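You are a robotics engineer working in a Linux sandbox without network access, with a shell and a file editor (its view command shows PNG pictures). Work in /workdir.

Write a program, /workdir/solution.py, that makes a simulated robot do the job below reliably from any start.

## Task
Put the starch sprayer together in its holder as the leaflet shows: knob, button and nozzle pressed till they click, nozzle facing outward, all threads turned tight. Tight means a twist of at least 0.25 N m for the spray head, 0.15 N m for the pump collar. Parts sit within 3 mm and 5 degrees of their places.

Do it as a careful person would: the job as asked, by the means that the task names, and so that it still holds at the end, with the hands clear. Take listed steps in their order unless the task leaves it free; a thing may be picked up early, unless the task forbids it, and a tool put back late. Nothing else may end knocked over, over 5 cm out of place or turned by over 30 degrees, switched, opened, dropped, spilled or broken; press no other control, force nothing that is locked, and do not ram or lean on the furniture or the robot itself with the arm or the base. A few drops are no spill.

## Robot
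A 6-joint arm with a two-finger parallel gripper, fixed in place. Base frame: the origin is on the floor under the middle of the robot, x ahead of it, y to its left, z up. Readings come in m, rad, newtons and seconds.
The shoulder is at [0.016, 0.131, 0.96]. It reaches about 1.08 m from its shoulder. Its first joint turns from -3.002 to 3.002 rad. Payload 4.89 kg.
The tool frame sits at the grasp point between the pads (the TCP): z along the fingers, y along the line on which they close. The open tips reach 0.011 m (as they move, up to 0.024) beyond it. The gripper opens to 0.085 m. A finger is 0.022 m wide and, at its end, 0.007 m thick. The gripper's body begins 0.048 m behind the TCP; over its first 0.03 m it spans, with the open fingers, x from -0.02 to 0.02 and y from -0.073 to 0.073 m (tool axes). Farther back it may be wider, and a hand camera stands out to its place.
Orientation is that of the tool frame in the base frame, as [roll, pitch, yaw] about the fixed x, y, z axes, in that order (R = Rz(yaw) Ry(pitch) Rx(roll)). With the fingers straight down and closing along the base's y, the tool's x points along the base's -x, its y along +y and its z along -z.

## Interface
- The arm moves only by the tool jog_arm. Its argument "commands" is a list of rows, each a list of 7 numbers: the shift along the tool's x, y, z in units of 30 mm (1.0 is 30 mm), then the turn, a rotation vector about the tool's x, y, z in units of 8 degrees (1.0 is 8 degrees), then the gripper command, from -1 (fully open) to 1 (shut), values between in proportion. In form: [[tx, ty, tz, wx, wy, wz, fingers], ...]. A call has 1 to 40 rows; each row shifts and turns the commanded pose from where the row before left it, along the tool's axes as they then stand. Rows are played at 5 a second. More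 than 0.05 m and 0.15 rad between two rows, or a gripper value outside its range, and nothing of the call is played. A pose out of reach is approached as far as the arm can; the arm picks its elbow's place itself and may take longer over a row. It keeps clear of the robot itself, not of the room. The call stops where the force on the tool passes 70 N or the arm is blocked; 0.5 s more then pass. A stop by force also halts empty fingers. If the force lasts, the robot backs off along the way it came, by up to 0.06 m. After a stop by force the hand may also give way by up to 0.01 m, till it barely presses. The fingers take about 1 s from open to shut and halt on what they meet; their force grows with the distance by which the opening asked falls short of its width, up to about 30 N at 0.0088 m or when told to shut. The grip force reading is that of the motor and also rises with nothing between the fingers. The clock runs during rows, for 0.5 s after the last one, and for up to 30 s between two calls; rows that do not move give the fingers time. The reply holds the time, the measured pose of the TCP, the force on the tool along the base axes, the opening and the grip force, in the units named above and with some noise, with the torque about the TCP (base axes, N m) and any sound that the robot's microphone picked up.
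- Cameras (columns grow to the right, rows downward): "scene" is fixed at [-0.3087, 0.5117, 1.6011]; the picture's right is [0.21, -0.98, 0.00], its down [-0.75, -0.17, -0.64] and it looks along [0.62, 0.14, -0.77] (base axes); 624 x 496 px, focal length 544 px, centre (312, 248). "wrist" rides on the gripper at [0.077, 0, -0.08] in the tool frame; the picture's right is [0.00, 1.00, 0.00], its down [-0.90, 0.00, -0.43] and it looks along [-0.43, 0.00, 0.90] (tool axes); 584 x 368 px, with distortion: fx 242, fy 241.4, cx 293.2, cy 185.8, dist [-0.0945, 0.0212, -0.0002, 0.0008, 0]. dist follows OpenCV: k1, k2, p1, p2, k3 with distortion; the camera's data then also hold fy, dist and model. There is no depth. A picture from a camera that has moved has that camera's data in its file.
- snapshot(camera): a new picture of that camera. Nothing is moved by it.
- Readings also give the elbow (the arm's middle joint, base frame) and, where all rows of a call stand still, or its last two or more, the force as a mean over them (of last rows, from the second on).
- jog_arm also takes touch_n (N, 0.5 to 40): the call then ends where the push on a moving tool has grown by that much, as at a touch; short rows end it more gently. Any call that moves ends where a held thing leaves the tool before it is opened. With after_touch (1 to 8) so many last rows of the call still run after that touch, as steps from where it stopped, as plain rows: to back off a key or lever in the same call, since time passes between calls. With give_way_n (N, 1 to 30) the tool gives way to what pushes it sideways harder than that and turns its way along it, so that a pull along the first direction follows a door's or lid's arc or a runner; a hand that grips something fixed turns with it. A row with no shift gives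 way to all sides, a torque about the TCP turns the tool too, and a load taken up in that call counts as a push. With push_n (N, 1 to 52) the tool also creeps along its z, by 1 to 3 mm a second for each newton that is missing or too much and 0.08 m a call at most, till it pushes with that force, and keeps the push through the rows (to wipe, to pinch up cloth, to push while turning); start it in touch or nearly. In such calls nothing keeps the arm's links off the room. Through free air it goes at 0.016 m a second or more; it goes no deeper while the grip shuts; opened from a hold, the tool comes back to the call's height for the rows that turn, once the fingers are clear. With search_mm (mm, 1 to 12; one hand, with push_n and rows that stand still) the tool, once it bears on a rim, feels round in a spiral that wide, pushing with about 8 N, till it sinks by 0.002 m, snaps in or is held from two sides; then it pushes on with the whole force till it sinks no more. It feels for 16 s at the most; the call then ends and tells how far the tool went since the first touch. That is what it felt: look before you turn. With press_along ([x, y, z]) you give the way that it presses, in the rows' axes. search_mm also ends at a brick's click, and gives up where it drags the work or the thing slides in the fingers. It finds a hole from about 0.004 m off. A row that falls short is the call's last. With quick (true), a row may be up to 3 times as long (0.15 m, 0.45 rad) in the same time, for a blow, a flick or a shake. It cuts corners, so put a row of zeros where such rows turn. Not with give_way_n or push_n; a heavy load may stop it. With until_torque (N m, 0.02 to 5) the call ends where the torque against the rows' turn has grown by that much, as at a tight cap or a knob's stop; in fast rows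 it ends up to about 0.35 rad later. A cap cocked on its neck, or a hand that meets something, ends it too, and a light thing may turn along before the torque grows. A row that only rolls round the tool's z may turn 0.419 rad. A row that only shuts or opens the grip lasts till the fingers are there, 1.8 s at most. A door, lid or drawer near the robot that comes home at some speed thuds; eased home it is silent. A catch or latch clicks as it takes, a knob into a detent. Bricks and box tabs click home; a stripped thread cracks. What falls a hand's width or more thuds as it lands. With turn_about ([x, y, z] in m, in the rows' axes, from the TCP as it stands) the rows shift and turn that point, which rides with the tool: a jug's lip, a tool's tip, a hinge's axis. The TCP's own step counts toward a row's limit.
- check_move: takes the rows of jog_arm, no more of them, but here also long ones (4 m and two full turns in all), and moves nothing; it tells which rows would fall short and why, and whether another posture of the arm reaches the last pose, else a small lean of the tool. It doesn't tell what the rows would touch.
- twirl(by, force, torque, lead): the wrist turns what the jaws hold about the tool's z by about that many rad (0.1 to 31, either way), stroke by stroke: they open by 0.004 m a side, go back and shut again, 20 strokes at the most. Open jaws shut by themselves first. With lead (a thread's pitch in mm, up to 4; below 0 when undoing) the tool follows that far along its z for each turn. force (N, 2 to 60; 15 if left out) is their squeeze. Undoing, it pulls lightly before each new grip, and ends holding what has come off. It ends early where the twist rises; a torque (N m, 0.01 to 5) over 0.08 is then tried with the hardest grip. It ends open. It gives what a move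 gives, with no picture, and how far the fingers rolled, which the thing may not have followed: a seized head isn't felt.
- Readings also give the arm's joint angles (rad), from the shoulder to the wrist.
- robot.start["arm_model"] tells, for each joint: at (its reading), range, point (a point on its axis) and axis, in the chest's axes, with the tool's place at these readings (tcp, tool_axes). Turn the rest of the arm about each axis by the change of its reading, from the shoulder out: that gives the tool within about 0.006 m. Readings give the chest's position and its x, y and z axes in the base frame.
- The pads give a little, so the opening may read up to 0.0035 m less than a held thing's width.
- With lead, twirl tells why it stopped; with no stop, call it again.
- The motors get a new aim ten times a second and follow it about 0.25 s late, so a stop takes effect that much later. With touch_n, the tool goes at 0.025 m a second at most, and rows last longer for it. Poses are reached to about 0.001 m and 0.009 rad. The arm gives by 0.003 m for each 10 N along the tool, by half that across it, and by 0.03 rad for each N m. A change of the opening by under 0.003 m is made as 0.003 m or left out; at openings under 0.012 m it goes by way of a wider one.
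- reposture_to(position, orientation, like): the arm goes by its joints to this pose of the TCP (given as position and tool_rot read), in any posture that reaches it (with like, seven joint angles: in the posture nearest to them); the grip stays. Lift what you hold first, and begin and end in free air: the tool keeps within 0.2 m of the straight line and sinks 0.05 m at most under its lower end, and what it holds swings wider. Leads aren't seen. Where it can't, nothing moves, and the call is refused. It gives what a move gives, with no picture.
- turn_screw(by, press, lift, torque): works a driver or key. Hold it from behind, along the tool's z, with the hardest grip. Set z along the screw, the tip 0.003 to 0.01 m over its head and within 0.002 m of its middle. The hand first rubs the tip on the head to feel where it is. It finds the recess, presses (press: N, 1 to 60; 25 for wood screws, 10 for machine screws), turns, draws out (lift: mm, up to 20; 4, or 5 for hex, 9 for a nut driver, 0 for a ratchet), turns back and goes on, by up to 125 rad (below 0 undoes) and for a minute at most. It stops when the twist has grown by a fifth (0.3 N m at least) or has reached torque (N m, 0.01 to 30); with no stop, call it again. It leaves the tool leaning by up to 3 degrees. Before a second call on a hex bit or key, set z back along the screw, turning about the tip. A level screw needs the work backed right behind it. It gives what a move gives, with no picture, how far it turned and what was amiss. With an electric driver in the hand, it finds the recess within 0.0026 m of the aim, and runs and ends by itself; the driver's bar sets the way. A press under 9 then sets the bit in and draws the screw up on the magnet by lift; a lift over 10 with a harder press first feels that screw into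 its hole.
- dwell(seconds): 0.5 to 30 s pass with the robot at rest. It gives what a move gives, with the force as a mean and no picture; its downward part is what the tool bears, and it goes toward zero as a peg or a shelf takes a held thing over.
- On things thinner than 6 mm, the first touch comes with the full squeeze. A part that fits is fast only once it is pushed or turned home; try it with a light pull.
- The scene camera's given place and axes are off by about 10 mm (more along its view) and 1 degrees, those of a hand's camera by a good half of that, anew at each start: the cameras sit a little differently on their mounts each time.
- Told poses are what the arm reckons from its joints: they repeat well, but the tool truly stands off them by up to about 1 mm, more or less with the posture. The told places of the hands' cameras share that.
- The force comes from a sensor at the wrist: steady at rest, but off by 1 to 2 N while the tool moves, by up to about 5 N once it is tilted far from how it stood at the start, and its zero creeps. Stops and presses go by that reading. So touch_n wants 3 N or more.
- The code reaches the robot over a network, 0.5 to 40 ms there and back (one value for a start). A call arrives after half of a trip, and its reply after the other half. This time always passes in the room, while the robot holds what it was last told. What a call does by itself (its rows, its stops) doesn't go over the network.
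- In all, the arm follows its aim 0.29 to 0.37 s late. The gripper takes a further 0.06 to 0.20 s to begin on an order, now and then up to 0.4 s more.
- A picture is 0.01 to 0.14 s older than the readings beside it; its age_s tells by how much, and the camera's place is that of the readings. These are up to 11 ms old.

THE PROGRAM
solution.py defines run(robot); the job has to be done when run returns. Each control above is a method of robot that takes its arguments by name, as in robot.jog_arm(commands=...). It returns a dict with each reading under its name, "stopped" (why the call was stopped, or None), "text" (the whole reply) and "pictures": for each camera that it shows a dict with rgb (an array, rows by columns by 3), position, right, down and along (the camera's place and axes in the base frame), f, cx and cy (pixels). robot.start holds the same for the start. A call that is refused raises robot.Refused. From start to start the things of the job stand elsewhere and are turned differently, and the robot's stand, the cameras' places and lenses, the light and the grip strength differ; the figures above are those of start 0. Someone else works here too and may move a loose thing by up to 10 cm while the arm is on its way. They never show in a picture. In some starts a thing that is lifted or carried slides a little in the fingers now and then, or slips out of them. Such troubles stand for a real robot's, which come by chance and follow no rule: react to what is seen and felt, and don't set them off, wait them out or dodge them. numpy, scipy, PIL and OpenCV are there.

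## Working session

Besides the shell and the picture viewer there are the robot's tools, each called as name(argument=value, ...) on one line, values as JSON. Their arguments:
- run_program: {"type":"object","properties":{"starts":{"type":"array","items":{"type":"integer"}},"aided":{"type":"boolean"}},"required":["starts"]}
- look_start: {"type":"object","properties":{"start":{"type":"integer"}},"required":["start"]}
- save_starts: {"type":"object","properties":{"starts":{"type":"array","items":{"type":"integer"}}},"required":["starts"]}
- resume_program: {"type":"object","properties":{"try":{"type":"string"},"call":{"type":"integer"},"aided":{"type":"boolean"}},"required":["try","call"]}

Start 0 reads:
time_s: 0.0
position: [0.4446, 0.2712, 1.0639]
tool_rot: [3.14, 0.0, 3.142]
wrist_force: [0.0, 0.0, 0.0]
wrist_torque: [0.0, 0.0, 0.0]
opening: 0.0851
grip_force: 0.0
joint angles: [0.325, -0.079, 0.0, 1.848, 1.772, 1.569, 0.325]
elbow: [0.026, -0.004, 1.3841]
chest position: [-0.0001, 0.0001, 0.96]
chest axes: [[1.0, 0.0, 0.0], [0.0, 1.0, 0.0], [0.0, 0.0, 1.0]]
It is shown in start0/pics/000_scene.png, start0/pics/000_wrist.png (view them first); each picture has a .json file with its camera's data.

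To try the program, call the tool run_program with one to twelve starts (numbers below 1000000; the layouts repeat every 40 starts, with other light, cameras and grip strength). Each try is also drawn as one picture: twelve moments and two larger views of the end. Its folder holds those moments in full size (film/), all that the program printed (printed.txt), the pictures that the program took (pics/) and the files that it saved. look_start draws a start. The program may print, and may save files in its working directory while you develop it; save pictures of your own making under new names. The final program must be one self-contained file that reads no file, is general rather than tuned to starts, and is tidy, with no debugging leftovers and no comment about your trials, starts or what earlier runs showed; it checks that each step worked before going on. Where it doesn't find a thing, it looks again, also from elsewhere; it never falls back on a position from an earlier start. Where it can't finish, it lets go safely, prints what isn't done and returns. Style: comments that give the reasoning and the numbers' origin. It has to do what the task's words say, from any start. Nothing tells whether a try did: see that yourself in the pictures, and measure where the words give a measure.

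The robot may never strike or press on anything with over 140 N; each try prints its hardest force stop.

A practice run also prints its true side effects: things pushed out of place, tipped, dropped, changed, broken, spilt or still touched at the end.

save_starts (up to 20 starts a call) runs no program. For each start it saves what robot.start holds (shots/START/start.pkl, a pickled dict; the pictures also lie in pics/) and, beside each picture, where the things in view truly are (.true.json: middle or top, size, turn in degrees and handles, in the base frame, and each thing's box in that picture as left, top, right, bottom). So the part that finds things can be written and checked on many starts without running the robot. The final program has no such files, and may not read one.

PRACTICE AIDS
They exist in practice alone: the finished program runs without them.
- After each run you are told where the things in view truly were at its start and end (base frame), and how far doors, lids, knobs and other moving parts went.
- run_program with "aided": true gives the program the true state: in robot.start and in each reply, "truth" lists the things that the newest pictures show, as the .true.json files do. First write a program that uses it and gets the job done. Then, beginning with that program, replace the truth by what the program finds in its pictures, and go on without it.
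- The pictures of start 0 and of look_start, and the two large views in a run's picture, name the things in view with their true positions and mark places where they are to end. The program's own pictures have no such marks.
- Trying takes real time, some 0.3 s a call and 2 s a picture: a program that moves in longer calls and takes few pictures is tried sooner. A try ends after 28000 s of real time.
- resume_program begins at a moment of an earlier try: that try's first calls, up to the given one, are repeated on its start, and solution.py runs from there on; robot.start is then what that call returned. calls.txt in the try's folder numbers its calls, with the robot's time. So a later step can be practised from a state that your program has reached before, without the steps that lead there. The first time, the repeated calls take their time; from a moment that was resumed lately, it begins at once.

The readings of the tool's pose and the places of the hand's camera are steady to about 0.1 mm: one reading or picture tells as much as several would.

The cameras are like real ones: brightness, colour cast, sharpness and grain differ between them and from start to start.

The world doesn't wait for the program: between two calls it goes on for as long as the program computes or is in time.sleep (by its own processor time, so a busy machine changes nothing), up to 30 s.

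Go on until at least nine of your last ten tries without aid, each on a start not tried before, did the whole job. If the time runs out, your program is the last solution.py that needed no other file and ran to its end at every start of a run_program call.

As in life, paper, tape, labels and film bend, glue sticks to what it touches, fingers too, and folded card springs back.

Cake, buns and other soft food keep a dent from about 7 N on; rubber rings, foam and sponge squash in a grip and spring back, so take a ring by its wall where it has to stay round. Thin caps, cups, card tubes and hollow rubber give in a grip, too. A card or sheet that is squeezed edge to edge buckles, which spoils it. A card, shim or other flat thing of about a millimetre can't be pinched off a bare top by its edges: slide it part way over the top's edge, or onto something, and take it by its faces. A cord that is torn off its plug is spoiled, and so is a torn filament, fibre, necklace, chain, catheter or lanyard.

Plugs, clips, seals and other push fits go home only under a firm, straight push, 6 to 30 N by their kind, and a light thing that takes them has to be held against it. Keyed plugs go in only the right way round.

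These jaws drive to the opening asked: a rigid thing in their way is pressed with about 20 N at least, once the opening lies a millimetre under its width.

```bash
cd /workdir && ls -laR . | head -50 && cat start0/pics/*.json; nproc; python3 -c "import cv2, scipy, numpy; print(cv2.__version__, scipy.__version__, numpy.__version__)"; pip list 2>/dev/null
```

```text
.:
total 16
drwxr-xr-x  4 agent agent 4096 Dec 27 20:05 .
drwxr-xr-x 22 root  root  4096 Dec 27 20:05 ..
drwxr-xr-x  2 agent agent 4096 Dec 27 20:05 pics
drwxr-xr-x  3 agent agent 4096 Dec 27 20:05 start0

./pics:
total 8
drwxr-xr-x 2 agent agent 4096 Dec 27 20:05 .
drwxr-xr-x 4 agent agent 4096 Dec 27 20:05 ..

./start0:
total 12
drwxr-xr-x 3 agent agent 4096 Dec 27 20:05 .
drwxr-xr-x 4 agent agent 4096 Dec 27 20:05 ..
drwxr-xr-x 2 agent agent 4096 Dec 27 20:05 pics

./start0/pics:
total 684
drwxr-xr-x 2 agent agent   4096 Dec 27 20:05 .
drwxr-xr-x 3 agent agent   4096 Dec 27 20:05 ..
-rw-r--r-- 1 agent agent    199 Jan  1  1970 000_scene.json
-rw-r--r-- 1 agent agent 446787 Jan  1  1970 000_scene.png
-rw-r--r-- 1 agent agent    273 Jan  1  1970 000_wrist.json
-rw-r--r-- 1 agent agent 232410 Jan  1  1970 000_wrist.png
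{"position": [-0.3087, 0.5117, 1.6011], "right": [0.2145, -0.9767, 0.0], "down": [-0.7527, -0.1653, -0.6373], "along": [0.6224, 0.1367, -0.7706], "f": 544.2, "cx": 312.0, "cy": 248.0, "age_s": 0.027}{"position": [0.3677, 0.2708, 1.1443], "right": [0.001, 1.0, 0.0031], "down": [0.9026, -0.0023, 0.4305], "along": [0.4305, 0.0024, -0.9026], "f": 242.0, "cx": 293.2, "cy": 185.8, "fy": 241.4, "dist": [-0.0945, 0.0212, -0.0002, 0.0008, 0], "model": "radial", "age_s": 0.034}2
4.12.0 1.16.1 2.3.5
```

View /workdir/start0/pics/000_scene.png

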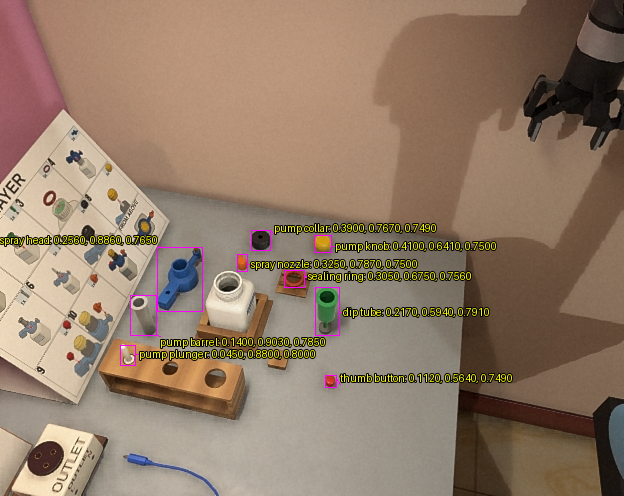

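View /workdir/start0/pics/000_wrist.png

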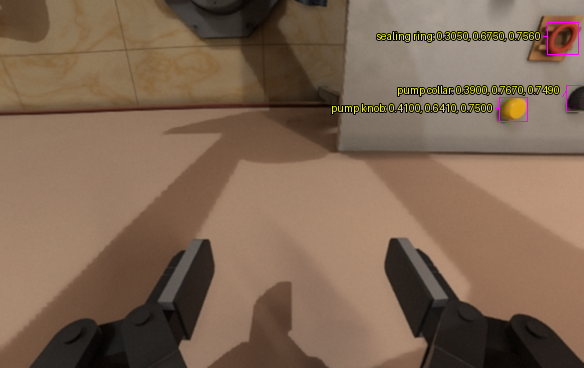

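save_starts(starts=[0,1,2,3,4,5,6,7,8,9,10,11,12,13,14,15,16,17,18,19])

```text
shots/0: start.pkl, pics/000_scene.true.json, pics/000_wrist.true.json
shots/1: start.pkl, pics/000_scene.true.json, pics/000_wrist.true.json
shots/2: start.pkl, pics/000_scene.true.json, pics/000_wrist.true.json
shots/3: start.pkl, pics/000_scene.true.json, pics/000_wrist.true.json
shots/4: start.pkl, pics/000_scene.true.json, pics/000_wrist.true.json
shots/5: start.pkl, pics/000_scene.true.json, pics/000_wrist.true.json
shots/6: start.pkl, pics/000_scene.true.json, pics/000_wrist.true.json
shots/7: start.pkl, pics/000_scene.true.json, pics/000_wrist.true.json
shots/8: start.pkl, pics/000_scene.true.json, pics/000_wrist.true.json
shots/9: start.pkl, pics/000_scene.true.json, pics/000_wrist.true.json
shots/10: start.pkl, pics/000_scene.true.json, pics/000_wrist.true.json
shots/11: start.pkl, pics/000_scene.true.json, pics/000_wrist.true.json
shots/12: start.pkl, pics/000_scene.true.json, pics/000_wrist.true.json
shots/13: start.pkl, pics/000_scene.true.json, pics/000_wrist.true.json
shots/14: start.pkl, pics/000_scene.true.json, pics/000_wrist.true.json
shots/15: start.pkl, pics/000_scene.true.json, pics/000_wrist.true.json
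shots/16: start.pkl, pics/000_scene.true.json, pics/000_wrist.true.json
shots/17: start.pkl, pics/000_scene.true.json, pics/000_wrist.true.json
shots/18: start.pkl, pics/000_scene.true.json, pics/000_wrist.true.json
shots/19: start.pkl, pics/000_scene.true.json, pics/000_wrist.true.json
```

look_start(start=1)

```text
time_s: 0.0
position: [0.3361, 0.4636, 1.1186]
tool_rot: [3.141, 0.0, -3.14]
wrist_force: [0.0, 0.0, 0.0]
wrist_torque: [0.0, 0.0, 0.0]
opening: 0.085
grip_force: 0.1
joint angles: [0.784, 0.073, 0.0, 1.557, 1.63, 1.571, 0.782]
elbow: [0.0769, 0.0268, 1.3841]
chest position: [0.0001, -0.0001, 0.96]
chest axes: [[1.0, 0.0, 0.0], [0.0, 1.0, 0.0], [0.0, 0.0, 1.0]]
pictures: runs/002_start1/pics/000_scene.png, runs/002_start1/pics/000_wrist.png
```

save_starts(starts=[20,21,22,23,24,25,26,27,28,29,30,31,32,33,34,35,36,37,38,39])

```text
shots/20: start.pkl, pics/000_scene.true.json, pics/000_wrist.true.json
shots/21: start.pkl, pics/000_scene.true.json, pics/000_wrist.true.json
shots/22: start.pkl, pics/000_scene.true.json, pics/000_wrist.true.json
shots/23: start.pkl, pics/000_scene.true.json, pics/000_wrist.true.json
shots/24: start.pkl, pics/000_scene.true.json, pics/000_wrist.true.json
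shots/25: start.pkl, pics/000_scene.true.json, pics/000_wrist.true.json
shots/26: start.pkl, pics/000_scene.true.json, pics/000_wrist.true.json
shots/27: start.pkl, pics/000_scene.true.json, pics/000_wrist.true.json
shots/28: start.pkl, pics/000_scene.true.json, pics/000_wrist.true.json
shots/29: start.pkl, pics/000_scene.true.json, pics/000_wrist.true.json
shots/30: start.pkl, pics/000_scene.true.json, pics/000_wrist.true.json
shots/31: start.pkl, pics/000_scene.true.json, pics/000_wrist.true.json
shots/32: start.pkl, pics/000_scene.true.json, pics/000_wrist.true.json
shots/33: start.pkl, pics/000_scene.true.json, pics/000_wrist.true.json
shots/34: start.pkl, pics/000_scene.true.json, pics/000_wrist.true.json
shots/35: start.pkl, pics/000_scene.true.json, pics/000_wrist.true.json
shots/36: start.pkl, pics/000_scene.true.json, pics/000_wrist.true.json
shots/37: start.pkl, pics/000_scene.true.json, pics/000_wrist.true.json
shots/38: start.pkl, pics/000_scene.true.json, pics/000_wrist.true.json
shots/39: start.pkl, pics/000_scene.true.json, pics/000_wrist.true.json
```

```bash
cd /workdir && ls -R shots/0 runs; cat shots/0/pics/000_scene.true.json; echo; cat shots/0/pics/000_wrist.true.json; python3 -c "
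import pickle
d=pickle.load(open('shots/0/start.pkl','rb'))
for k,v in d.items():
    if k=='pictures':
        for c,p in v.items(): print(c,{a:(b if a!='rgb' else b.shape) for a,b in p.items()})
    else: print(k,v)
"
```

```text
runs:
002_start1

runs/002_start1:
pics

runs/002_start1/pics:
000_scene.json
000_scene.png
000_wrist.json
000_wrist.png

shots/0:
pics
start.pkl

shots/0/pics:
000_scene.json
000_scene.png
000_scene.true.json
000_wrist.json
000_wrist.png
000_wrist.true.json
{"time_s": 0.0, "things": [{"name": "dip tube", "centre": [0.217, 0.594, 0.791], "size": [0.04, 0.04, 0.103], "yaw": -116.0, "tilt": 0, "foot_top_z": [0.74, 0.842], "box": [315, 287, 339, 335]}, {"name": "sealing ring", "centre": [0.305, 0.675, 0.756], "size": [0.04, 0.04, 0.006], "yaw": 0.0, "tilt": 0, "foot_top_z": [0.753, 0.759], "box": [284, 270, 304, 287]}, {"name": "pump barrel", "centre": [0.14, 0.903, 0.785], "size": [0.03, 0.03, 0.091], "yaw": 106.0, "tilt": 0, "foot_top_z": [0.74, 0.831], "box": [130, 295, 156, 335]}, {"name": "pump plunger", "centre": [0.045, 0.88, 0.8], "size": [0.016, 0.016, 0.108], "yaw": 0.0, "tilt": 0, "foot_top_z": [0.746, 0.854], "box": [120, 345, 135, 365]}, {"name": "spray head", "centre": [0.256, 0.886, 0.765], "size": [0.137, 0.056, 0.05], "yaw": -10.0, "tilt": 0, "foot_top_z": [0.74, 0.79], "box": [157, 247, 202, 311]}, {"name": "pump collar", "centre": [0.39, 0.767, 0.749], "size": [0.04, 0.04, 0.019], "yaw": 13.0, "tilt": 0, "foot_top_z": [0.74, 0.759], "box": [251, 230, 270, 250]}, {"name": "pump knob", "centre": [0.41, 0.641, 0.75], "size": [0.036, 0.036, 0.021], "yaw": -19.0, "tilt": 0, "foot_top_z": [0.74, 0.761], "box": [314, 235, 331, 252]}, {"name": "thumb button", "centre": [0.112, 0.564, 0.749], "size": [0.018, 0.018, 0.019], "yaw": -69.0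, "tilt": 0, "foot_top_z": [0.74, 0.759], "box": [325, 375, 336, 387]}, {"name": "spray nozzle", "centre": [0.325, 0.787, 0.75], "size": [0.028, 0.019, 0.021], "yaw": 32.0, "tilt": 0, "foot_top_z": [0.74, 0.761], "box": [237, 254, 247, 271]}]}
{"time_s": 0.0, "things": [{"name": "dip tube", "centre": [0.217, 0.594, 0.791], "size": [0.04, 0.04, 0.103], "yaw": -116.0, "tilt": 0, "foot_top_z": [0.74, 0.842]}, {"name": "sealing ring", "centre": [0.305, 0.675, 0.756], "size": [0.04, 0.04, 0.006], "yaw": 0.0, "tilt": 0, "foot_top_z": [0.753, 0.759], "box": [547, 22, 578, 54]}, {"name": "pump barrel", "centre": [0.14, 0.903, 0.785], "size": [0.03, 0.03, 0.091], "yaw": 106.0, "tilt": 0, "foot_top_z": [0.74, 0.831]}, {"name": "pump plunger", "centre": [0.045, 0.88, 0.8], "size": [0.016, 0.016, 0.108], "yaw": 0.0, "tilt": 0, "foot_top_z": [0.746, 0.854]}, {"name": "spray head", "centre": [0.256, 0.886, 0.765], "size": [0.137, 0.056, 0.05], "yaw": -10.0, "tilt": 0, "foot_top_z": [0.74, 0.79]}, {"name": "pump collar", "centre": [0.39, 0.767, 0.749], "size": [0.04, 0.04, 0.019], "yaw": 13.0, "tilt": 0, "foot_top_z": [0.74, 0.759], "box": [566, 85, 590, 111]}, {"name": "pump knob", "centre": [0.41, 0.641, 0.75], "size": [0.036, 0.036, 0.021], "yaw": -19.0, "tilt": 0, "foot_top_z": [0.74, 0.761], "box": [499, 97, 527, 121]}, {"name": "thumb button", "centre": [0.112, 0.564, 0.749], "size": [0.018, 0.018, 0.019], "yaw": -69.0, "tilt": 0, "foot_top_z": [0.74, 0.759]}, {"name": "spray nozzle", "centre": [0.325, 0.787, 0.75], "size": [0.028, 0.019, 0.021], "yaw": 32.0, "tilt": 0, "foot_top_z": [0.74, 0.761]}]}stopped None
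text time_s: 0.0
position: [0.4446, 0.2712, 1.0639]
tool_rot: [3.14, 0.0, 3.142]
wrist_force: [0.0, 0.0, 0.0]
wrist_torque: [0.0, 0.0, 0.0]
opening: 0.0851
grip_force: 0.0
joint angles: [0.325, -0.079, 0.0, 1.848, 1.772, 1.569, 0.325]
elbow: [0.026, -0.004, 1.3841]
chest position: [-0.0001, 0.0001, 0.96]
chest axes: [[1.0, 0.0, 0.0], [0.0, 1.0, 0.0], [0.0, 0.0, 1.0]]
time_s 0.0
position [0.4446, 0.2712, 1.0639]
tool_rot [3.14, 0.0, 3.142]
wrist_force [0.0, 0.0, 0.0]
wrist_torque [0.0, 0.0, 0.0]
opening 0.0851
grip_force 0.0
joint angles [0.325, -0.079, 0.0, 1.848, 1.772, 1.569, 0.325]
elbow [0.026, -0.004, 1.3841]
chest position [-0.0001, 0.0001, 0.96]
chest axes [[1.0, 0.0, 0.0], [0.0, 1.0, 0.0], [0.0, 0.0, 1.0]]
scene {'position': array([-0.3087,  0.5117,  1.6011]), 'right': array([ 0.2145, -0.9767,  0.    ]), 'down': array([-0.7527, -0.1653, -0.6373]), 'along': array([ 0.6224,  0.1367, -0.7706]), 'f': 544.2, 'cx': 312.0, 'cy': 248.0, 'age_s': 0.027, 'rgb': (496, 624, 3)}
wrist {'position': array([0.3677, 0.2708, 1.1443]), 'right': array([0.001 , 1.    , 0.0031]), 'down': array([ 0.9026, -0.0023,  0.4305]), 'along': array([ 0.4305,  0.0024, -0.9026]), 'f': 242.0, 'cx': 293.2, 'cy': 185.8, 'fy': 241.4, 'dist': array([-0.0945,  0.0212, -0.0002,  0.0008,  0.    ]), 'model': 'radial', 'age_s': 0.034, 'rgb': (368, 584, 3)}
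arm_model {'at': [0.32428, -0.07854, 0.0, 1.84883, 1.77081, 1.56905, 0.32446], 'range': [[-2.96706, 2.96706], [-1.65806, 1.95477], [0.0, 0.0], [0.03491, 2.86234], [-1.15192, 4.76475], [-2.96706, 2.96706], [-3.05433, 3.05433]], 'point': [[0.06, 0.0, 0.0], [0.016, 0.1308, 0.0], [0.016, 0.1308, 0.0], [0.0261, -0.004, 0.4237], [0.3903, 0.1184, 0.346], [0.3499, 0.2388, 0.346], [0.4446, 0.2708, 0.2461]], 'axis': [[0.0, 0.0, 1.0], [-0.3186, 0.9479, 0.0], [0.0, 0.0, 0.0], [-0.3186, 0.9479, 0.0], [0.3186, -0.9479, 0.0], [-0.9479, -0.3186, -0.0005], [-0.0001, 0.0017, -1.0]], 'slides': [False, False, False, False, False, False, False], 'tcp': [0.4446, 0.2711, 0.104], 'tool_axes': [[-1.0, 0.0002, 0.0001], [0.0002, 1.0, 0.0017], [-0.0001, 0.0017, -1.0]]}
```

View /workdir/runs/002_start1/pics/000_scene.png

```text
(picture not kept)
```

```bash
cd /workdir && mkdir -p tmp && cat > tmp/mont.py <<'E'
import pickle, numpy as np, cv2, json
for k in range(0,40,8):
    ims=[]
    for s in range(k,k+8):
        d=pickle.load(open(f'shots/{s}/start.pkl','rb'))
        im=d['pictures']['scene']['rgb'][:,:,::-1].copy()
        cv2.putText(im,str(s),(5,25),0,1,(0,255,255),2)
        ims.append(im)
    m=np.vstack([np.hstack(ims[:3]),np.hstack(ims[3:6]),np.hstack(ims[6:]+[ims[0]*0])])
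    cv2.imwrite(f'tmp/m{k}.png',m)
for s in range(40):
    d=pickle.load(open(f'shots/{s}/start.pkl','rb'))
    t=json.load(open(f'shots/{s}/pics/000_scene.true.json'))['things']
    print(s,d['position'],d['pictures']['scene']['position'],d['pictures']['scene']['rgb'].shape,d['pictures']['scene']['f'], d['chest position'])
    for x in t: print('    ',x['name'],x['centre'],x['size'],x['yaw'],x['tilt'],x['foot_top_z'], {k:v for k,v in x.items() if k not in('name','centre','size','yaw','tilt','foot_top_z','box')})
E
python3 tmp/mont.py > tmp/all.txt; head -130 tmp/all.txt
```

```text
0 [0.4446, 0.2712, 1.0639] [-0.3087  0.5117  1.6011] (496, 624, 3) 544.2 [-0.0001, 0.0001, 0.96]
     dip tube [0.217, 0.594, 0.791] [0.04, 0.04, 0.103] -116.0 0 [0.74, 0.842] {}
     sealing ring [0.305, 0.675, 0.756] [0.04, 0.04, 0.006] 0.0 0 [0.753, 0.759] {}
     pump barrel [0.14, 0.903, 0.785] [0.03, 0.03, 0.091] 106.0 0 [0.74, 0.831] {}
     pump plunger [0.045, 0.88, 0.8] [0.016, 0.016, 0.108] 0.0 0 [0.746, 0.854] {}
     spray head [0.256, 0.886, 0.765] [0.137, 0.056, 0.05] -10.0 0 [0.74, 0.79] {}
     pump collar [0.39, 0.767, 0.749] [0.04, 0.04, 0.019] 13.0 0 [0.74, 0.759] {}
     pump knob [0.41, 0.641, 0.75] [0.036, 0.036, 0.021] -19.0 0 [0.74, 0.761] {}
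     thumb button [0.112, 0.564, 0.749] [0.018, 0.018, 0.019] -69.0 0 [0.74, 0.759] {}
     spray nozzle [0.325, 0.787, 0.75] [0.028, 0.019, 0.021] 32.0 0 [0.74, 0.761] {}
1 [0.3361, 0.4636, 1.1186] [-0.2143  0.3234  1.4712] (496, 624, 3) 645.0 [0.0001, -0.0001, 0.96]
     dip tube [0.22, 0.853, 0.791] [0.04, 0.04, 0.103] 45.0 0 [0.74, 0.842] {}
     sealing ring [0.405, 0.625, 0.756] [0.04, 0.04, 0.006] 0.0 0 [0.753, 0.759] {}
     pump barrel [0.257, 0.583, 0.785] [0.03, 0.03, 0.091] -96.0 0 [0.74, 0.831] {}
     pump plunger [0.145, 0.83, 0.8] [0.016, 0.016, 0.108] 0.0 0 [0.746, 0.854] {}
     spray head [0.42, 0.835, 0.765] [0.137, 0.056, 0.05] 171.0 0 [0.74, 0.79] {}
     pump collar [0.308, 0.852, 0.749] [0.04, 0.04, 0.019] 180.0 0 [0.74, 0.759] {}
     pump knob [0.335, 0.596, 0.75] [0.036, 0.036, 0.021] -44.0 0 [0.74, 0.761] {}
     thumb button [0.44, 0.54, 0.749] [0.018, 0.018, 0.019] -156.0 0 [0.74, 0.759] {}
     spray nozzle [0.182, 0.564, 0.75] [0.028, 0.019, 0.021] -82.0 0 [0.74, 0.761] {}
     starch bottle [0.295, 0.71, 0.803] [0.072, 0.072, 0.115] 0.0 0 [0.746, 0.861] {}
2 [0.4232, 0.2869, 1.108] [-0.131   0.2415  1.5702] (496, 624, 3) 552.8 [-0.0, -0.0001, 0.9602]
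     dip tube [0.327, 0.737, 0.791] [0.04, 0.04, 0.103] 86.0 0 [0.74, 0.842] {}
     sealing ring [0.355, 0.629, 0.756] [0.04, 0.04, 0.006] 2.0 0 [0.753, 0.759] {}
     pump barrel [0.251, 0.604, 0.785] [0.03, 0.03, 0.091] -55.0 0 [0.74, 0.831] {}
     pump plunger [0.095, 0.83, 0.8] [0.016, 0.016, 0.108] 0.0 0 [0.746, 0.854] {}
     spray head [0.263, 0.843, 0.765] [0.137, 0.056, 0.05] 18.0 0 [0.74, 0.79] {}
     pump collar [0.456, 0.704, 0.749] [0.04, 0.04, 0.019] -3.0 0 [0.74, 0.759] {}
     pump knob [0.38, 0.547, 0.75] [0.036, 0.036, 0.021] -62.0 0 [0.74, 0.761] {}
     thumb button [0.084, 0.635, 0.749] [0.018, 0.018, 0.019] -50.0 0 [0.74, 0.759] {}
     spray nozzle [0.182, 0.579, 0.75] [0.028, 0.019, 0.021] 3.0 0 [0.74, 0.761] {}
3 [0.5494, 0.1095, 1.0856] [-0.2562  0.4189  1.7559] (496, 624, 3) 681.4 [-0.0001, 0.0001, 0.96]
     dip tube [0.378, 0.427, 0.791] [0.04, 0.04, 0.103] -111.0 0 [0.74, 0.842] {}
     sealing ring [0.587, 0.227, 0.756] [0.04, 0.04, 0.006] -45.0 0 [0.753, 0.759] {}
     pump barrel [0.648, 0.282, 0.785] [0.03, 0.03, 0.091] 56.0 0 [0.74, 0.831] {}
     pump plunger [0.548, 0.555, 0.8] [0.016, 0.016, 0.108] -45.0 0 [0.746, 0.854] {}
     spray head [0.667, 0.452, 0.765] [0.137, 0.056, 0.05] -150.0 0 [0.74, 0.79] {}
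     pump collar [0.464, 0.151, 0.749] [0.04, 0.04, 0.019] -66.0 0 [0.74, 0.759] {}
     pump knob [0.719, 0.294, 0.75] [0.036, 0.036, 0.021] -162.0 0 [0.74, 0.761] {}
     thumb button [0.697, 0.127, 0.749] [0.018, 0.018, 0.019] 96.0 0 [0.74, 0.759] {}
     spray nozzle [0.837, 0.294, 0.75] [0.028, 0.019, 0.021] 40.0 0 [0.74, 0.761] {}
     starch bottle [0.569, 0.364, 0.803] [0.072, 0.072, 0.115] -45.0 0 [0.746, 0.861] {}
4 [0.6231, 0.1551, 1.0759] [-0.1032  0.2375  1.5888] (496, 624, 3) 681.4 [-0.0001, -0.0001, 0.96]
     dip tube [0.406, 0.432, 0.791] [0.04, 0.04, 0.103] -123.0 0 [0.74, 0.842] {}
     sealing ring [0.505, 0.575, 0.756] [0.04, 0.04, 0.006] 0.0 0 [0.753, 0.759] {}
     pump barrel [0.198, 0.677, 0.785] [0.03, 0.03, 0.091] -145.0 0 [0.74, 0.831] {}
     pump plunger [0.245, 0.78, 0.8] [0.016, 0.016, 0.108] 0.0 0 [0.746, 0.854] {}
     spray head [0.513, 0.693, 0.765] [0.137, 0.056, 0.05] 85.0 0 [0.74, 0.79] {}
     pump collar [0.333, 0.777, 0.749] [0.04, 0.04, 0.019] 100.0 0 [0.74, 0.759] {}
     pump knob [0.626, 0.619, 0.75] [0.036, 0.036, 0.021] -131.0 0 [0.74, 0.761] {}
     thumb button [0.308, 0.629, 0.749] [0.018, 0.018, 0.019] -55.0 0 [0.74, 0.759] {}
     spray nozzle [0.435, 0.548, 0.75] [0.028, 0.019, 0.021] -179.0 0 [0.74, 0.761] {}
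5 [0.2242, 0.5663, 1.0279] [0.4928 0.1644 1.8017] (496, 624, 3) 483.6 [-0.0001, -0.0001, 0.9601]
     dip tube [0.546, 0.63, 0.791] [0.04, 0.04, 0.103] -50.0 0 [0.74, 0.842] {}
     sealing ring [0.622, 0.262, 0.756] [0.04, 0.04, 0.006] -45.0 0 [0.753, 0.759] {}
     pump barrel [0.345, 0.496, 0.785] [0.03, 0.03, 0.091] -98.0 0 [0.74, 0.831] {}
     pump plunger [0.583, 0.59, 0.8] [0.016, 0.016, 0.108] -45.0 0 [0.746, 0.854] {}
     spray head [0.714, 0.503, 0.765] [0.137, 0.056, 0.05] -56.0 0 [0.74, 0.79] {}
     pump collar [0.824, 0.232, 0.749] [0.04, 0.04, 0.019] 174.0 0 [0.74, 0.759] {}
     pump knob [0.501, 0.188, 0.75] [0.036, 0.036, 0.021] -40.0 0 [0.74, 0.761] {}
     thumb button [0.721, 0.382, 0.749] [0.018, 0.018, 0.019] 21.0 0 [0.74, 0.759] {}
     spray nozzle [0.489, 0.31, 0.75] [0.028, 0.019, 0.021] -141.0 0 [0.74, 0.761] {}Traceback (most recent call last):
  File "/workdir/tmp/mont.py", line 15, in <module>
    for x in t: print('    ',x['name'],x['centre'],x['size'],x['yaw'],x['tilt'],x['foot_top_z'], {k:v for k,v in x.items() if k not in('name','centre','size','yaw','tilt','foot_top_z','box')})
                                                   ~^^^^^^^^
KeyError: 'size'
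```

View /workdir/tmp/m0.png

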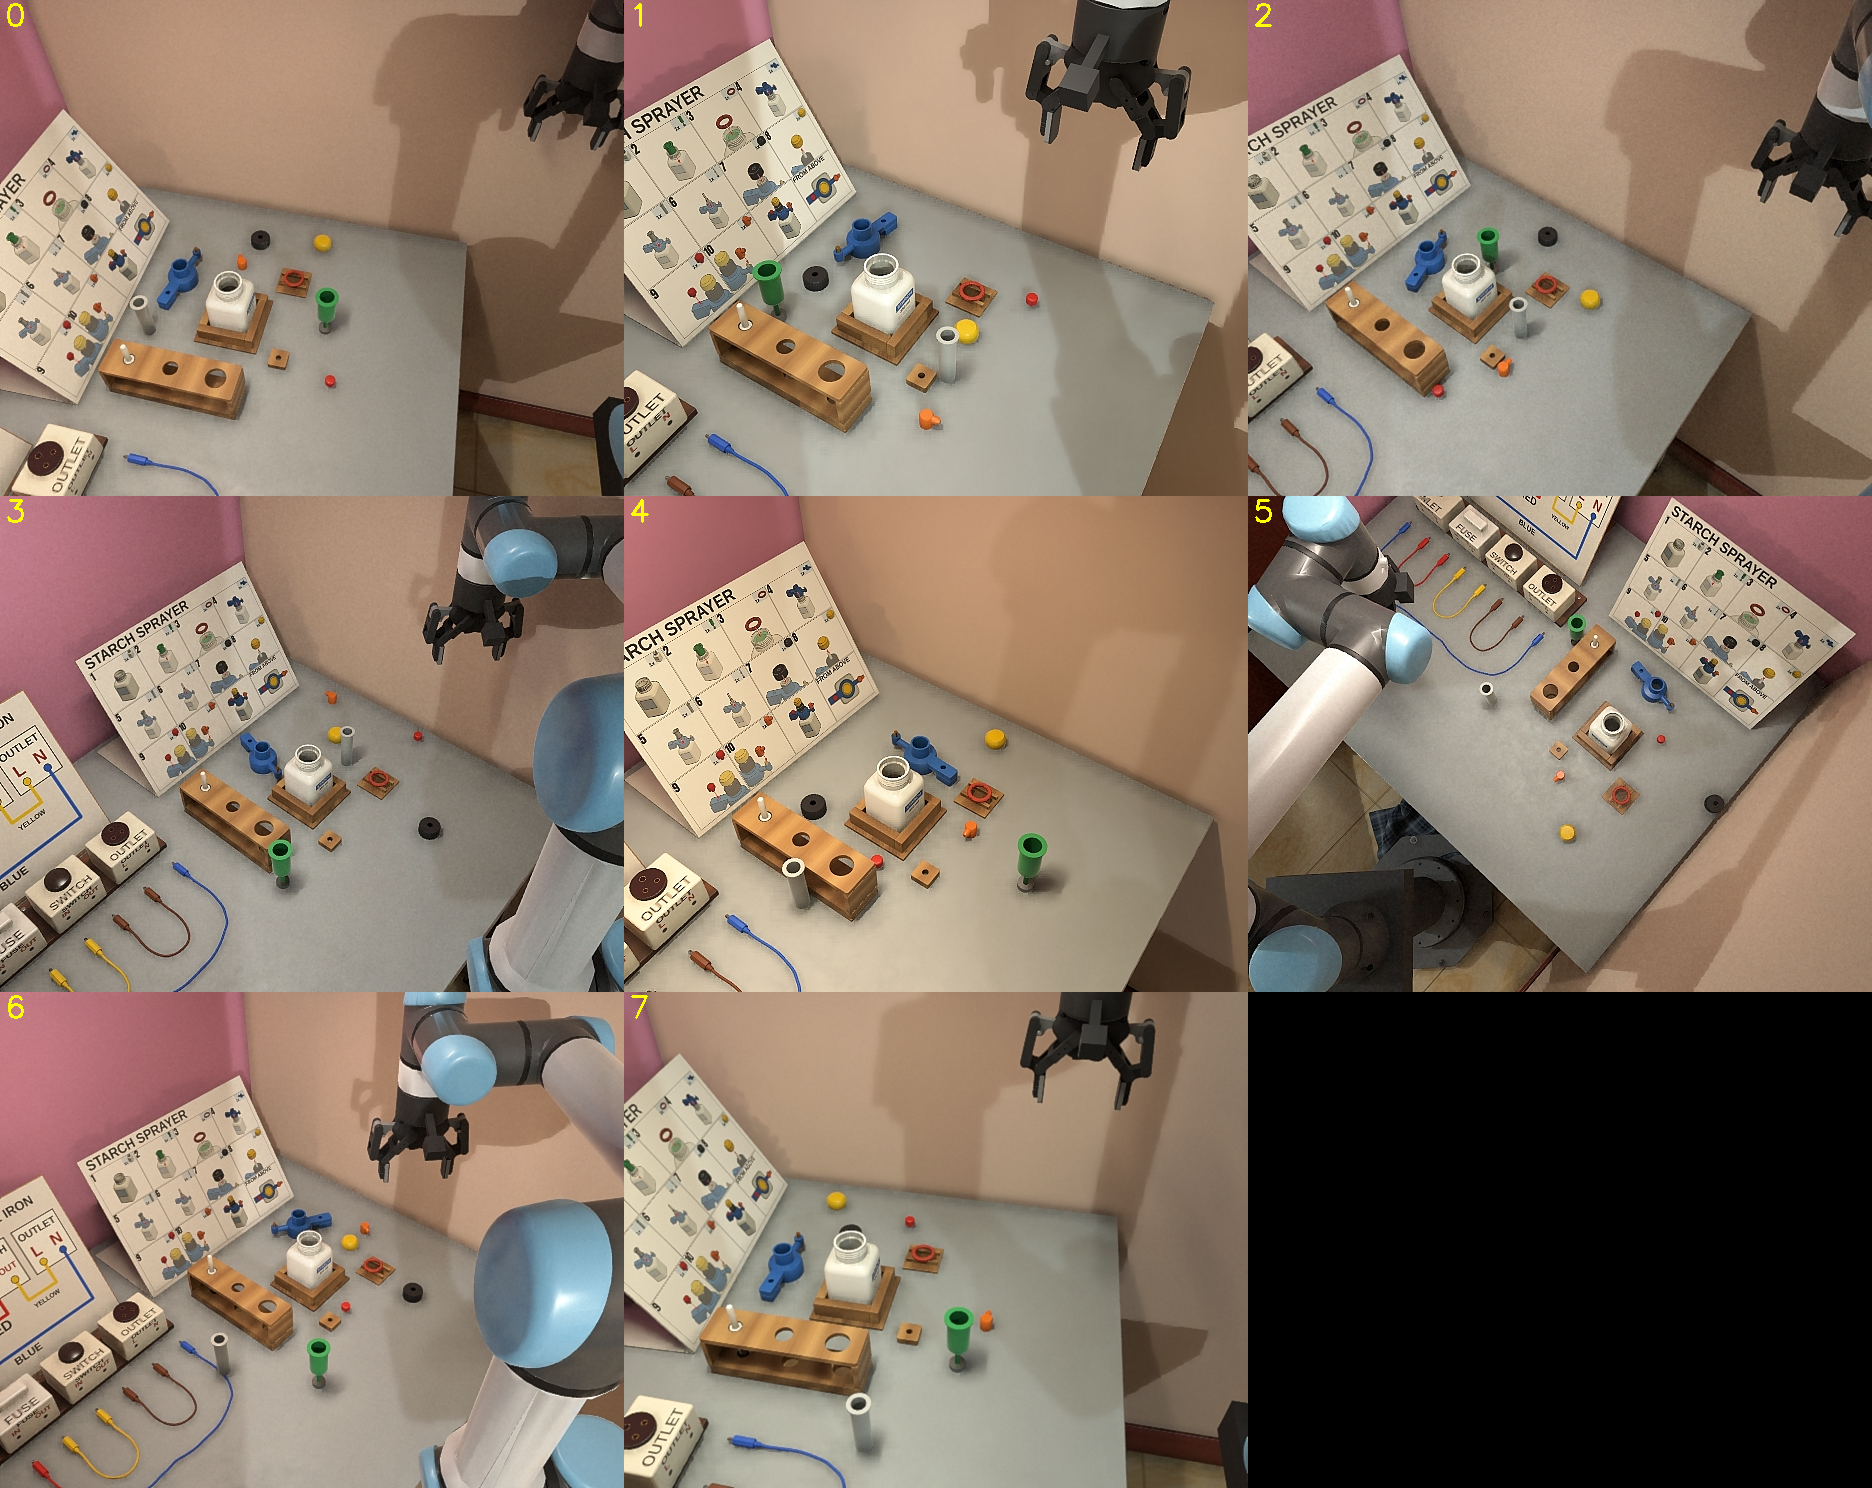

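```bash
cd /workdir && cat > tmp/list.py <<'E'
import pickle, numpy as np, cv2, json
names=set()
for s in range(40):
    d=pickle.load(open(f'shots/{s}/start.pkl','rb'))
    t=json.load(open(f'shots/{s}/pics/000_scene.true.json'))['things']
    T={x['name']:x for x in t}
    names|=set(T)
    pl=T['pump plunger']; r=T['sealing ring']
    a=np.radians(pl['yaw']); R=np.array([[np.cos(a),-np.sin(a)],[np.sin(a),np.cos(a)]])
    b=np.array(pl['centre'][:2])+R@[0.15,-0.12]
    out=f"{s:2d} yaw {pl['yaw']:5.0f} b {b.round(3)} "
    for n in ['sealing ring','dip tube','pump barrel','spray head','pump collar','pump knob','thumb button','spray nozzle']:
        x=T[n]; p=R.T@(np.array(x['centre'][:2])-b)*1000
        out+=f" {n.split()[1][:4]}({p[0]:4.0f},{p[1]:4.0f},{(x['yaw']-pl['yaw']+180)%360-180:4.0f},{x['tilt']})"
    print(out)
    for x in t:
        if 'size' not in x or x['name'] not in ['sealing ring','dip tube','pump barrel','spray head','pump collar','pump knob','thumb button','spray nozzle','pump plunger','starch bottle']:
            if s in(5,): print('     ',x)
print(names)
E
python3 tmp/list.py
```

```text
 0 yaw     0 b [0.195 0.76 ]  ring( 110, -85,   0,0) tube(  22,-166,-116,0) barr( -55, 143, 106,0) head(  61, 126, -10,0) coll( 195,   7,  13,0) knob( 215,-119, -19,0) butt( -83,-196, -69,0) nozz( 130,  27,  32,0)
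 1 yaw     0 b [0.295 0.71 ]  ring( 110, -85,   0,0) tube( -75, 143,  45,0) barr( -38,-127, -96,0) head( 125, 125, 171,0) coll(  13, 142,-180,0) knob(  40,-114, -44,0) butt( 145,-170,-156,0) nozz(-113,-146, -82,0)
 2 yaw     0 b [0.245 0.71 ]  ring( 110, -81,   2,0) tube(  82,  27,  86,0) barr(   6,-106, -55,0) head(  18, 133,  18,0) coll( 211,  -6,  -3,0) knob( 135,-163, -62,0) butt(-161, -75, -50,0) nozz( -63,-131,   3,0)
 3 yaw   -45 b [0.569 0.364]  ring( 110, -84,   0,0) tube(-180, -91, -66,0) barr( 114,  -2, 101,0) head(   7, 131,-105,0) coll(  76,-225, -21,0) knob( 155,  56,-117,0) butt( 258, -77, 141,0) nozz( 239, 140,  85,0)
 4 yaw     0 b [0.395 0.66 ]  ring( 110, -85,   0,0) tube(  11,-228,-123,0) barr(-197,  17,-145,0) head( 118,  33,  85,0) coll( -62, 117, 100,0) knob( 231, -41,-131,0) butt( -87, -31, -55,0) nozz(  40,-112,-179,0)
 5 yaw   -45 b [0.604 0.399]  ring( 110, -84,   0,0) tube(-204, 122,  -5,0) barr(-252,-115, -53,0) head(   4, 151, -11,0) coll( 274,  37,-141,0) knob(  76,-222,   5,0) butt(  95,  71,  66,0) nozz( -18,-144, -96,0)
      {'name': 'brown lead', 'centre': [0.335, 0.66, 0.743], 'corners': [[0.395, 0.672, 0.746], [0.347, 0.721, 0.746], [0.296, 0.654, 0.742], [0.323, 0.621, 0.742]], 'top_z': 0.746, 'box': [222, 115, 264, 156]}
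      {'name': 'yellow lead', 'centre': [0.246, 0.749, 0.743], 'corners': [[0.307, 0.761, 0.746], [0.259, 0.809, 0.746], [0.208, 0.742, 0.742], [0.245, 0.712, 0.742]], 'top_z': 0.746, 'box': [185, 84, 226, 122]}
      {'name': 'brown plug', 'centre': [0.362, 0.735, 0.746], 'size': [0.012, 0.012, 0.046], 'yaw': -45.0, 'tilt': 90, 'foot_top_z': [0.74, 0.752], 'box': [242, 102, 256, 116]}
      {'name': 'brown plug', 'centre': [0.41, 0.687, 0.746], 'size': [0.012, 0.012, 0.046], 'yaw': -45.0, 'tilt': 90, 'foot_top_z': [0.74, 0.752], 'box': [263, 119, 276, 133]}
      {'name': 'yellow plug', 'centre': [0.322, 0.775, 0.746], 'size': [0.012, 0.012, 0.046], 'yaw': -45.0, 'tilt': 90, 'foot_top_z': [0.74, 0.752], 'box': [225, 88, 239, 102]}
      {'name': 'blue plug', 'centre': [0.457, 0.64, 0.746], 'size': [0.012, 0.012, 0.046], 'yaw': -45.0, 'tilt': 90, 'foot_top_z': [0.74, 0.752], 'box': [283, 136, 297, 151]}
      {'name': 'yellow plug', 'centre': [0.273, 0.824, 0.746], 'size': [0.012, 0.012, 0.046], 'yaw': -45.0, 'tilt': 90, 'foot_top_z': [0.74, 0.752], 'box': [205, 71, 219, 84]}
 6 yaw   -45 b [0.64  0.293]  ring( 107, -79,   1,0) tube(-181,-171, -57,0) barr(-268, -22,  38,0) head( 110, 117, 149,0) coll( 100,-181,  45,0) knob( 136,   3,  76,0) butt( -16,-103, -19,0) nozz( 192,   3,-121,0)
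 7 yaw     0 b [0.295 0.66 ]  ring( 110, -85,   0,0) tube(-101,-179, -64,0) barr(-247, -84,-177,0) head(  33, 132,  -4,0) coll( 139,  52, 100,0) knob( 227, 106,  35,0) butt( 193, -43, 127,0) nozz( -15,-210,  -4,0)
 8 yaw     0 b [0.195 0.71 ]  ring( 110, -85,   0,0) tube( 197,  91, 129,0) barr(-198,  76,  82,0) head( -30, 134,-161,0) coll( 122, 111,  90,0) knob( -56,-220,-106,0) butt( -94, -25,  52,0) nozz(  28,-108,  13,0)
 9 yaw     0 b [0.245 0.71 ]  ring( 110, -85,   0,0) tube(-196, 147,-177,0) barr(  28, 126, -53,0) head( 145,  57,  -7,0) coll( -58, 106,  -1,0) knob(  64,-190,  72,0) butt( -50, 176, -37,0) nozz(-101,-106, 128,0)
10 yaw     0 b [0.295 0.71 ]  ring( 110, -85,   0,0) tube(  87,-163,-137,0) barr(  80,  99,  53,0) head( 190, 136, -51,0) coll( 204, -99,  44,0) knob(-167,-123, 140,0) butt(-276, -22, 132,0) nozz( 254,  26,-153,0)
11 yaw     0 b [0.245 0.76 ]  ring( 110, -85,   0,0) tube( -91,-222,  38,0) barr(-221, 145,  84,0) head( 198,  17,-150,0) coll(  30,-140, -97,0) knob( 132,-232,-145,0) butt(-109,-101, -99,0) nozz( -90,-152,-140,0)
12 yaw     0 b [0.245 0.76 ]  ring( 110, -85,   0,0) tube( -94,-216,-145,0) barr(-202, 134,  45,0) head( 127,  55,  66,0) coll( 229, 151, 179,0) knob(  89,-207,-150,0) butt( 221,  51,  68,0) nozz( -63, 154,  21,0)
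13 yaw   -45 b [0.675 0.329]  ring( 113, -75,  -1,0) tube(-232, -96, -82,0) barr(-197,  63,  48,0) head( -24,  87,-180,0) coll( 148, 113,  29,0) knob(  50,-200, 165,0) butt( 162, -25, -81,0) nozz( -23,-127,-160,0)
14 yaw   -45 b [0.604 0.399]  ring( 110, -84,   0,0) tube( -67,-170, -93,0) barr(  23,-130,  81,0) head(  -0, 131, 123,0) coll( -84, -28, 174,0) knob( 202,  45,  79,0) butt(-244, -48,-176,0) nozz(-190,-111,-154,0)
15 yaw     0 b [0.145 0.66 ]  ring( 110, -85,   0,0) tube( -52,-128, 170,0) barr(-152,-170, -76,0) head( 135,  72, -41,0) coll( 121,-193, -42,0) knob( 178, -30,  -8,0) butt( -93, -56,  -8,0) nozz( -35, 124, -18,0)
16 yaw   -45 b [0.71  0.364]  ring( 110, -85,   0,0) tube(  25,-137, -42,0) barr(-219, 134,  90,0) head( 123,  42, -80,0) coll( 271, 171, -65,0) knob( -22, 141,  39,0) butt( 199,-142,   1,0) nozz(-101, -53,  84,0)
17 yaw     0 b [0.195 0.71 ]  ring( 110, -85,   0,0) tube( -26,-172,-112,0) barr(  40, 104,-152,0) head( 135,  88,  83,0) coll( 213, -40, 145,0) knob(-137,-118,  52,0) butt(  48,-170,-134,0) nozz(  33,-112,  40,0)
18 yaw   -45 b [0.71  0.223]  ring( 111, -80,   2,0) tube( -79, 145, 114,0) barr(-231, 148,  47,0) head(  91, 126,  14,0) coll( 211,  63,  44,0) knob( -30,-134,-130,0) butt(-143,-122,-147,0) nozz( -72,  82,-109,0)
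19 yaw     0 b [0.295 0.71 ]  ring( 110, -85,   0,0) tube( -91, -49,-136,0) barr(-193, 134,-131,0) head( 148,  96,   7,0) coll( 170,  -2,  89,0) knob(  34,-142, 178,0) butt(  97,  -1,   5,0) nozz( -79, 108,  76,0)
20 yaw     0 b [0.295 0.66 ]  ring( 110, -85,   0,0) tube(  66,-174,-178,0) barr(-148,-157,-175,0) head( 141,  83,-179,0) coll( -97, 138, 121,0) knob(  26, 130,-169,0) butt( 206, -46, 155,0) nozz( -14,-236, 112,0)
21 yaw     0 b [0.145 0.76 ]  ring( 110, -88,  -1,0) tube( -80, 164, 113,0) barr( 101,  25, 144,0) head( 221,-110,-138,0) coll(  30,-140,  25,0) knob( 126,  84,-166,0) butt(  80, 177,-103,0) nozz( 211,   7,   0,0)
22 yaw   -45 b [0.604 0.4  ]  ring( 110, -85,   0,0) tube( -89, -27,-157,0) barr(-216,  25,  15,0) head( 193,  78, 143,0) coll(  11,-118,  -5,0) knob(  49, 124,-147,0) butt(  88, -12, -88,0) nozz(  -6,  97,   6,0)
23 yaw   -45 b [0.71  0.294]  ring( 110, -79,   2,0) tube(-103, -16,-111,0) barr(-237,  37,  85,0) head(  91, 132, -54,0) coll( -40,  99,  88,0) knob( 124,-190, -99,0) butt( 175,  34,  -4,0) nozz( 189, 113,  93,0)
24 yaw     0 b [0.195 0.66 ]  ring( 110, -85,   0,0) tube(-133,-167,-153,0) barr( 193,  91,-111,0) head( 227,-130,  95,0) coll( 129, 157, 162,0) knob( -19, 136,-142,0) butt( 135, -12,-155,0) nozz(  53,  92, -66,0)
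25 yaw   -45 b [0.64  0.293]  ring( 110, -84,   0,0) tube(-214,  49,  33,0) barr( -76,-156,-166,0) head(  71, 133,-166,0) coll( 219, 136, 152,0) knob(  30,-181, -27,0) butt(-231, 176,  30,0) nozz( -69, 169, 149,0)
26 yaw     0 b [0.245 0.76 ]  ring( 110, -85,   0,0) tube(  33,-155, -46,0) barr(-175,-139,-178,0) head( 108, 126, -20,0) coll( 153,   8,-125,0) knob(  99,-206, -84,0) butt( -30,  90,-148,0) nozz( 231,  48,  73,0)
27 yaw     0 b [0.195 0.71 ]  ring( 110, -85,   0,0) tube( 236, -70, 138,0) barr(-101, 129,-145,0) head(  15, 142,-178,0) coll(  -9,-126, -79,0) knob( 146,  88, -27,0) butt(   9,-188, 130,0) nozz( -53,-218, -21,0)
28 yaw     0 b [0.195 0.66 ]  ring( 110, -85,   0,0) tube(  27,-202,-118,0) barr( 147,-168, -65,0) head(  -7, 120, -23,0) coll( 218,  47, -96,0) knob( 146, -17, 150,0) butt(-170, 200,-100,0) nozz( -29,-137, -73,0)
29 yaw     0 b [0.295 0.66 ]  ring( 110, -85,   0,0) tube( 130,   0,  23,0) barr( -56,-132,  13,0) head(  61, 118, 164,0) coll( 244,-165,-127,0) knob( -70, 134, -95,0) butt(  -4,-188,  24,0) nozz( -60,  85,-178,0)
30 yaw     0 b [0.195 0.71 ]  ring( 108, -76,   2,0) tube( -94, 102,-165,0) barr(-119,-189, 145,0) head(  24, 119,-170,0) coll( 140,  40, 154,0) knob( 207,  76, 155,0) butt(-211,-118,  90,0) nozz(  41,-131, -91,0)
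31 yaw   -45 b [0.675 0.399]  ring( 110, -84,   0,0) tube(-253, -79,-120,0) barr(-114,-106, -50,0) head( 204,  87,-151,0) coll(  20,-159, -95,0) knob(  -4, 167,  91,0) butt( -16,  94,-105,0) nozz( 255,  -8,  28,0)
32 yaw     0 b [0.295 0.66 ]  ring( 110, -85,   0,0) tube( -29,-155, 171,0) barr(-208, 178, -48,0) head(  18, 137, 154,0) coll(  85,-242, -32,0) knob( 213, 132,-180,0) butt( 223,   5, -71,0) nozz(-232,  -2,-116,0)
33 yaw   -45 b [0.781 0.293]  ring( 110, -84,   0,0) tube(-151, 184,-117,0) barr(  25,-164, -94,0) head( 202, -20, -84,0) coll( 162, 128,-131,0) knob(  23, 110, -52,0) butt(  23,-115,  11,0) nozz( 120,  27,  94,0)
34 yaw     0 b [0.245 0.71 ]  ring( 110, -85,   0,0) tube( -22,-204,-137,0) barr(  24, -97, -78,0) head( -24, 138,  -3,0) coll(  95,  69,  51,0) knob( 209,  90,-165,0) butt( -78,-162, -86,0) nozz( 248,-116,  98,0)
35 yaw   -45 b [0.64  0.294]  ring( 110, -85,   0,0) tube(-141, -79, 129,0) barr(  10, -78,  33,0) head( 119,  80,-115,0) coll( 239, 121,  45,0) knob( 119,-210, -97,0) butt( 209, -58,   2,0) nozz( -70, 148,  93,0)
36 yaw     0 b [0.245 0.61 ]  ring( 110, -85,   0,0) tube(  71,  42, -95,0) barr(  45,-171,  26,0) head(  30, 133, 168,0) coll( 136,  30, 179,0) knob( 202,  -9,-133,0) butt( 107, -30, -27,0) nozz(   2,-120,  37,0)
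37 yaw     0 b [0.245 0.61 ]  ring( 110, -85,   0,0) tube( -22, -81, -17,0) barr(  73, -17, -10,0) head( 223,  29,  74,0) coll(  58,-248,  60,0) knob(  82, 145,-136,0) butt( 128,-169,  32,0) nozz( -34,-166, 167,0)
38 yaw     0 b [0.345 0.71 ]  ring( 112, -89,  -1,0) tube(-237, -50,-111,0) barr( -77, -45, 120,0) head( 110, 131,  17,0) coll(  -8,-143, -16,0) knob( 238,  47,  31,0) butt(  -9,  68,  -6,0) nozz( 194,-237, 162,0)
39 yaw     0 b [0.295 0.71 ]  ring( 109, -86,  -1,0) tube(  13,-196,  94,0) barr(-192,  74, -86,0) head( 186,  33,  54,0) coll(  12, 112, -98,0) knob(  23,-114, -29,0) butt(-154,-110,-160,0) nozz( 182, 149,-152,0)
{'yellow lead', 'spray head', 'dip tube', 'spray nozzle', 'brown lead', 'yellow plug', 'pump knob', 'blue plug', 'pump barrel', 'pump plunger', 'thumb button', 'pump collar', 'sealing ring', 'brown plug', 'starch bottle'}
```

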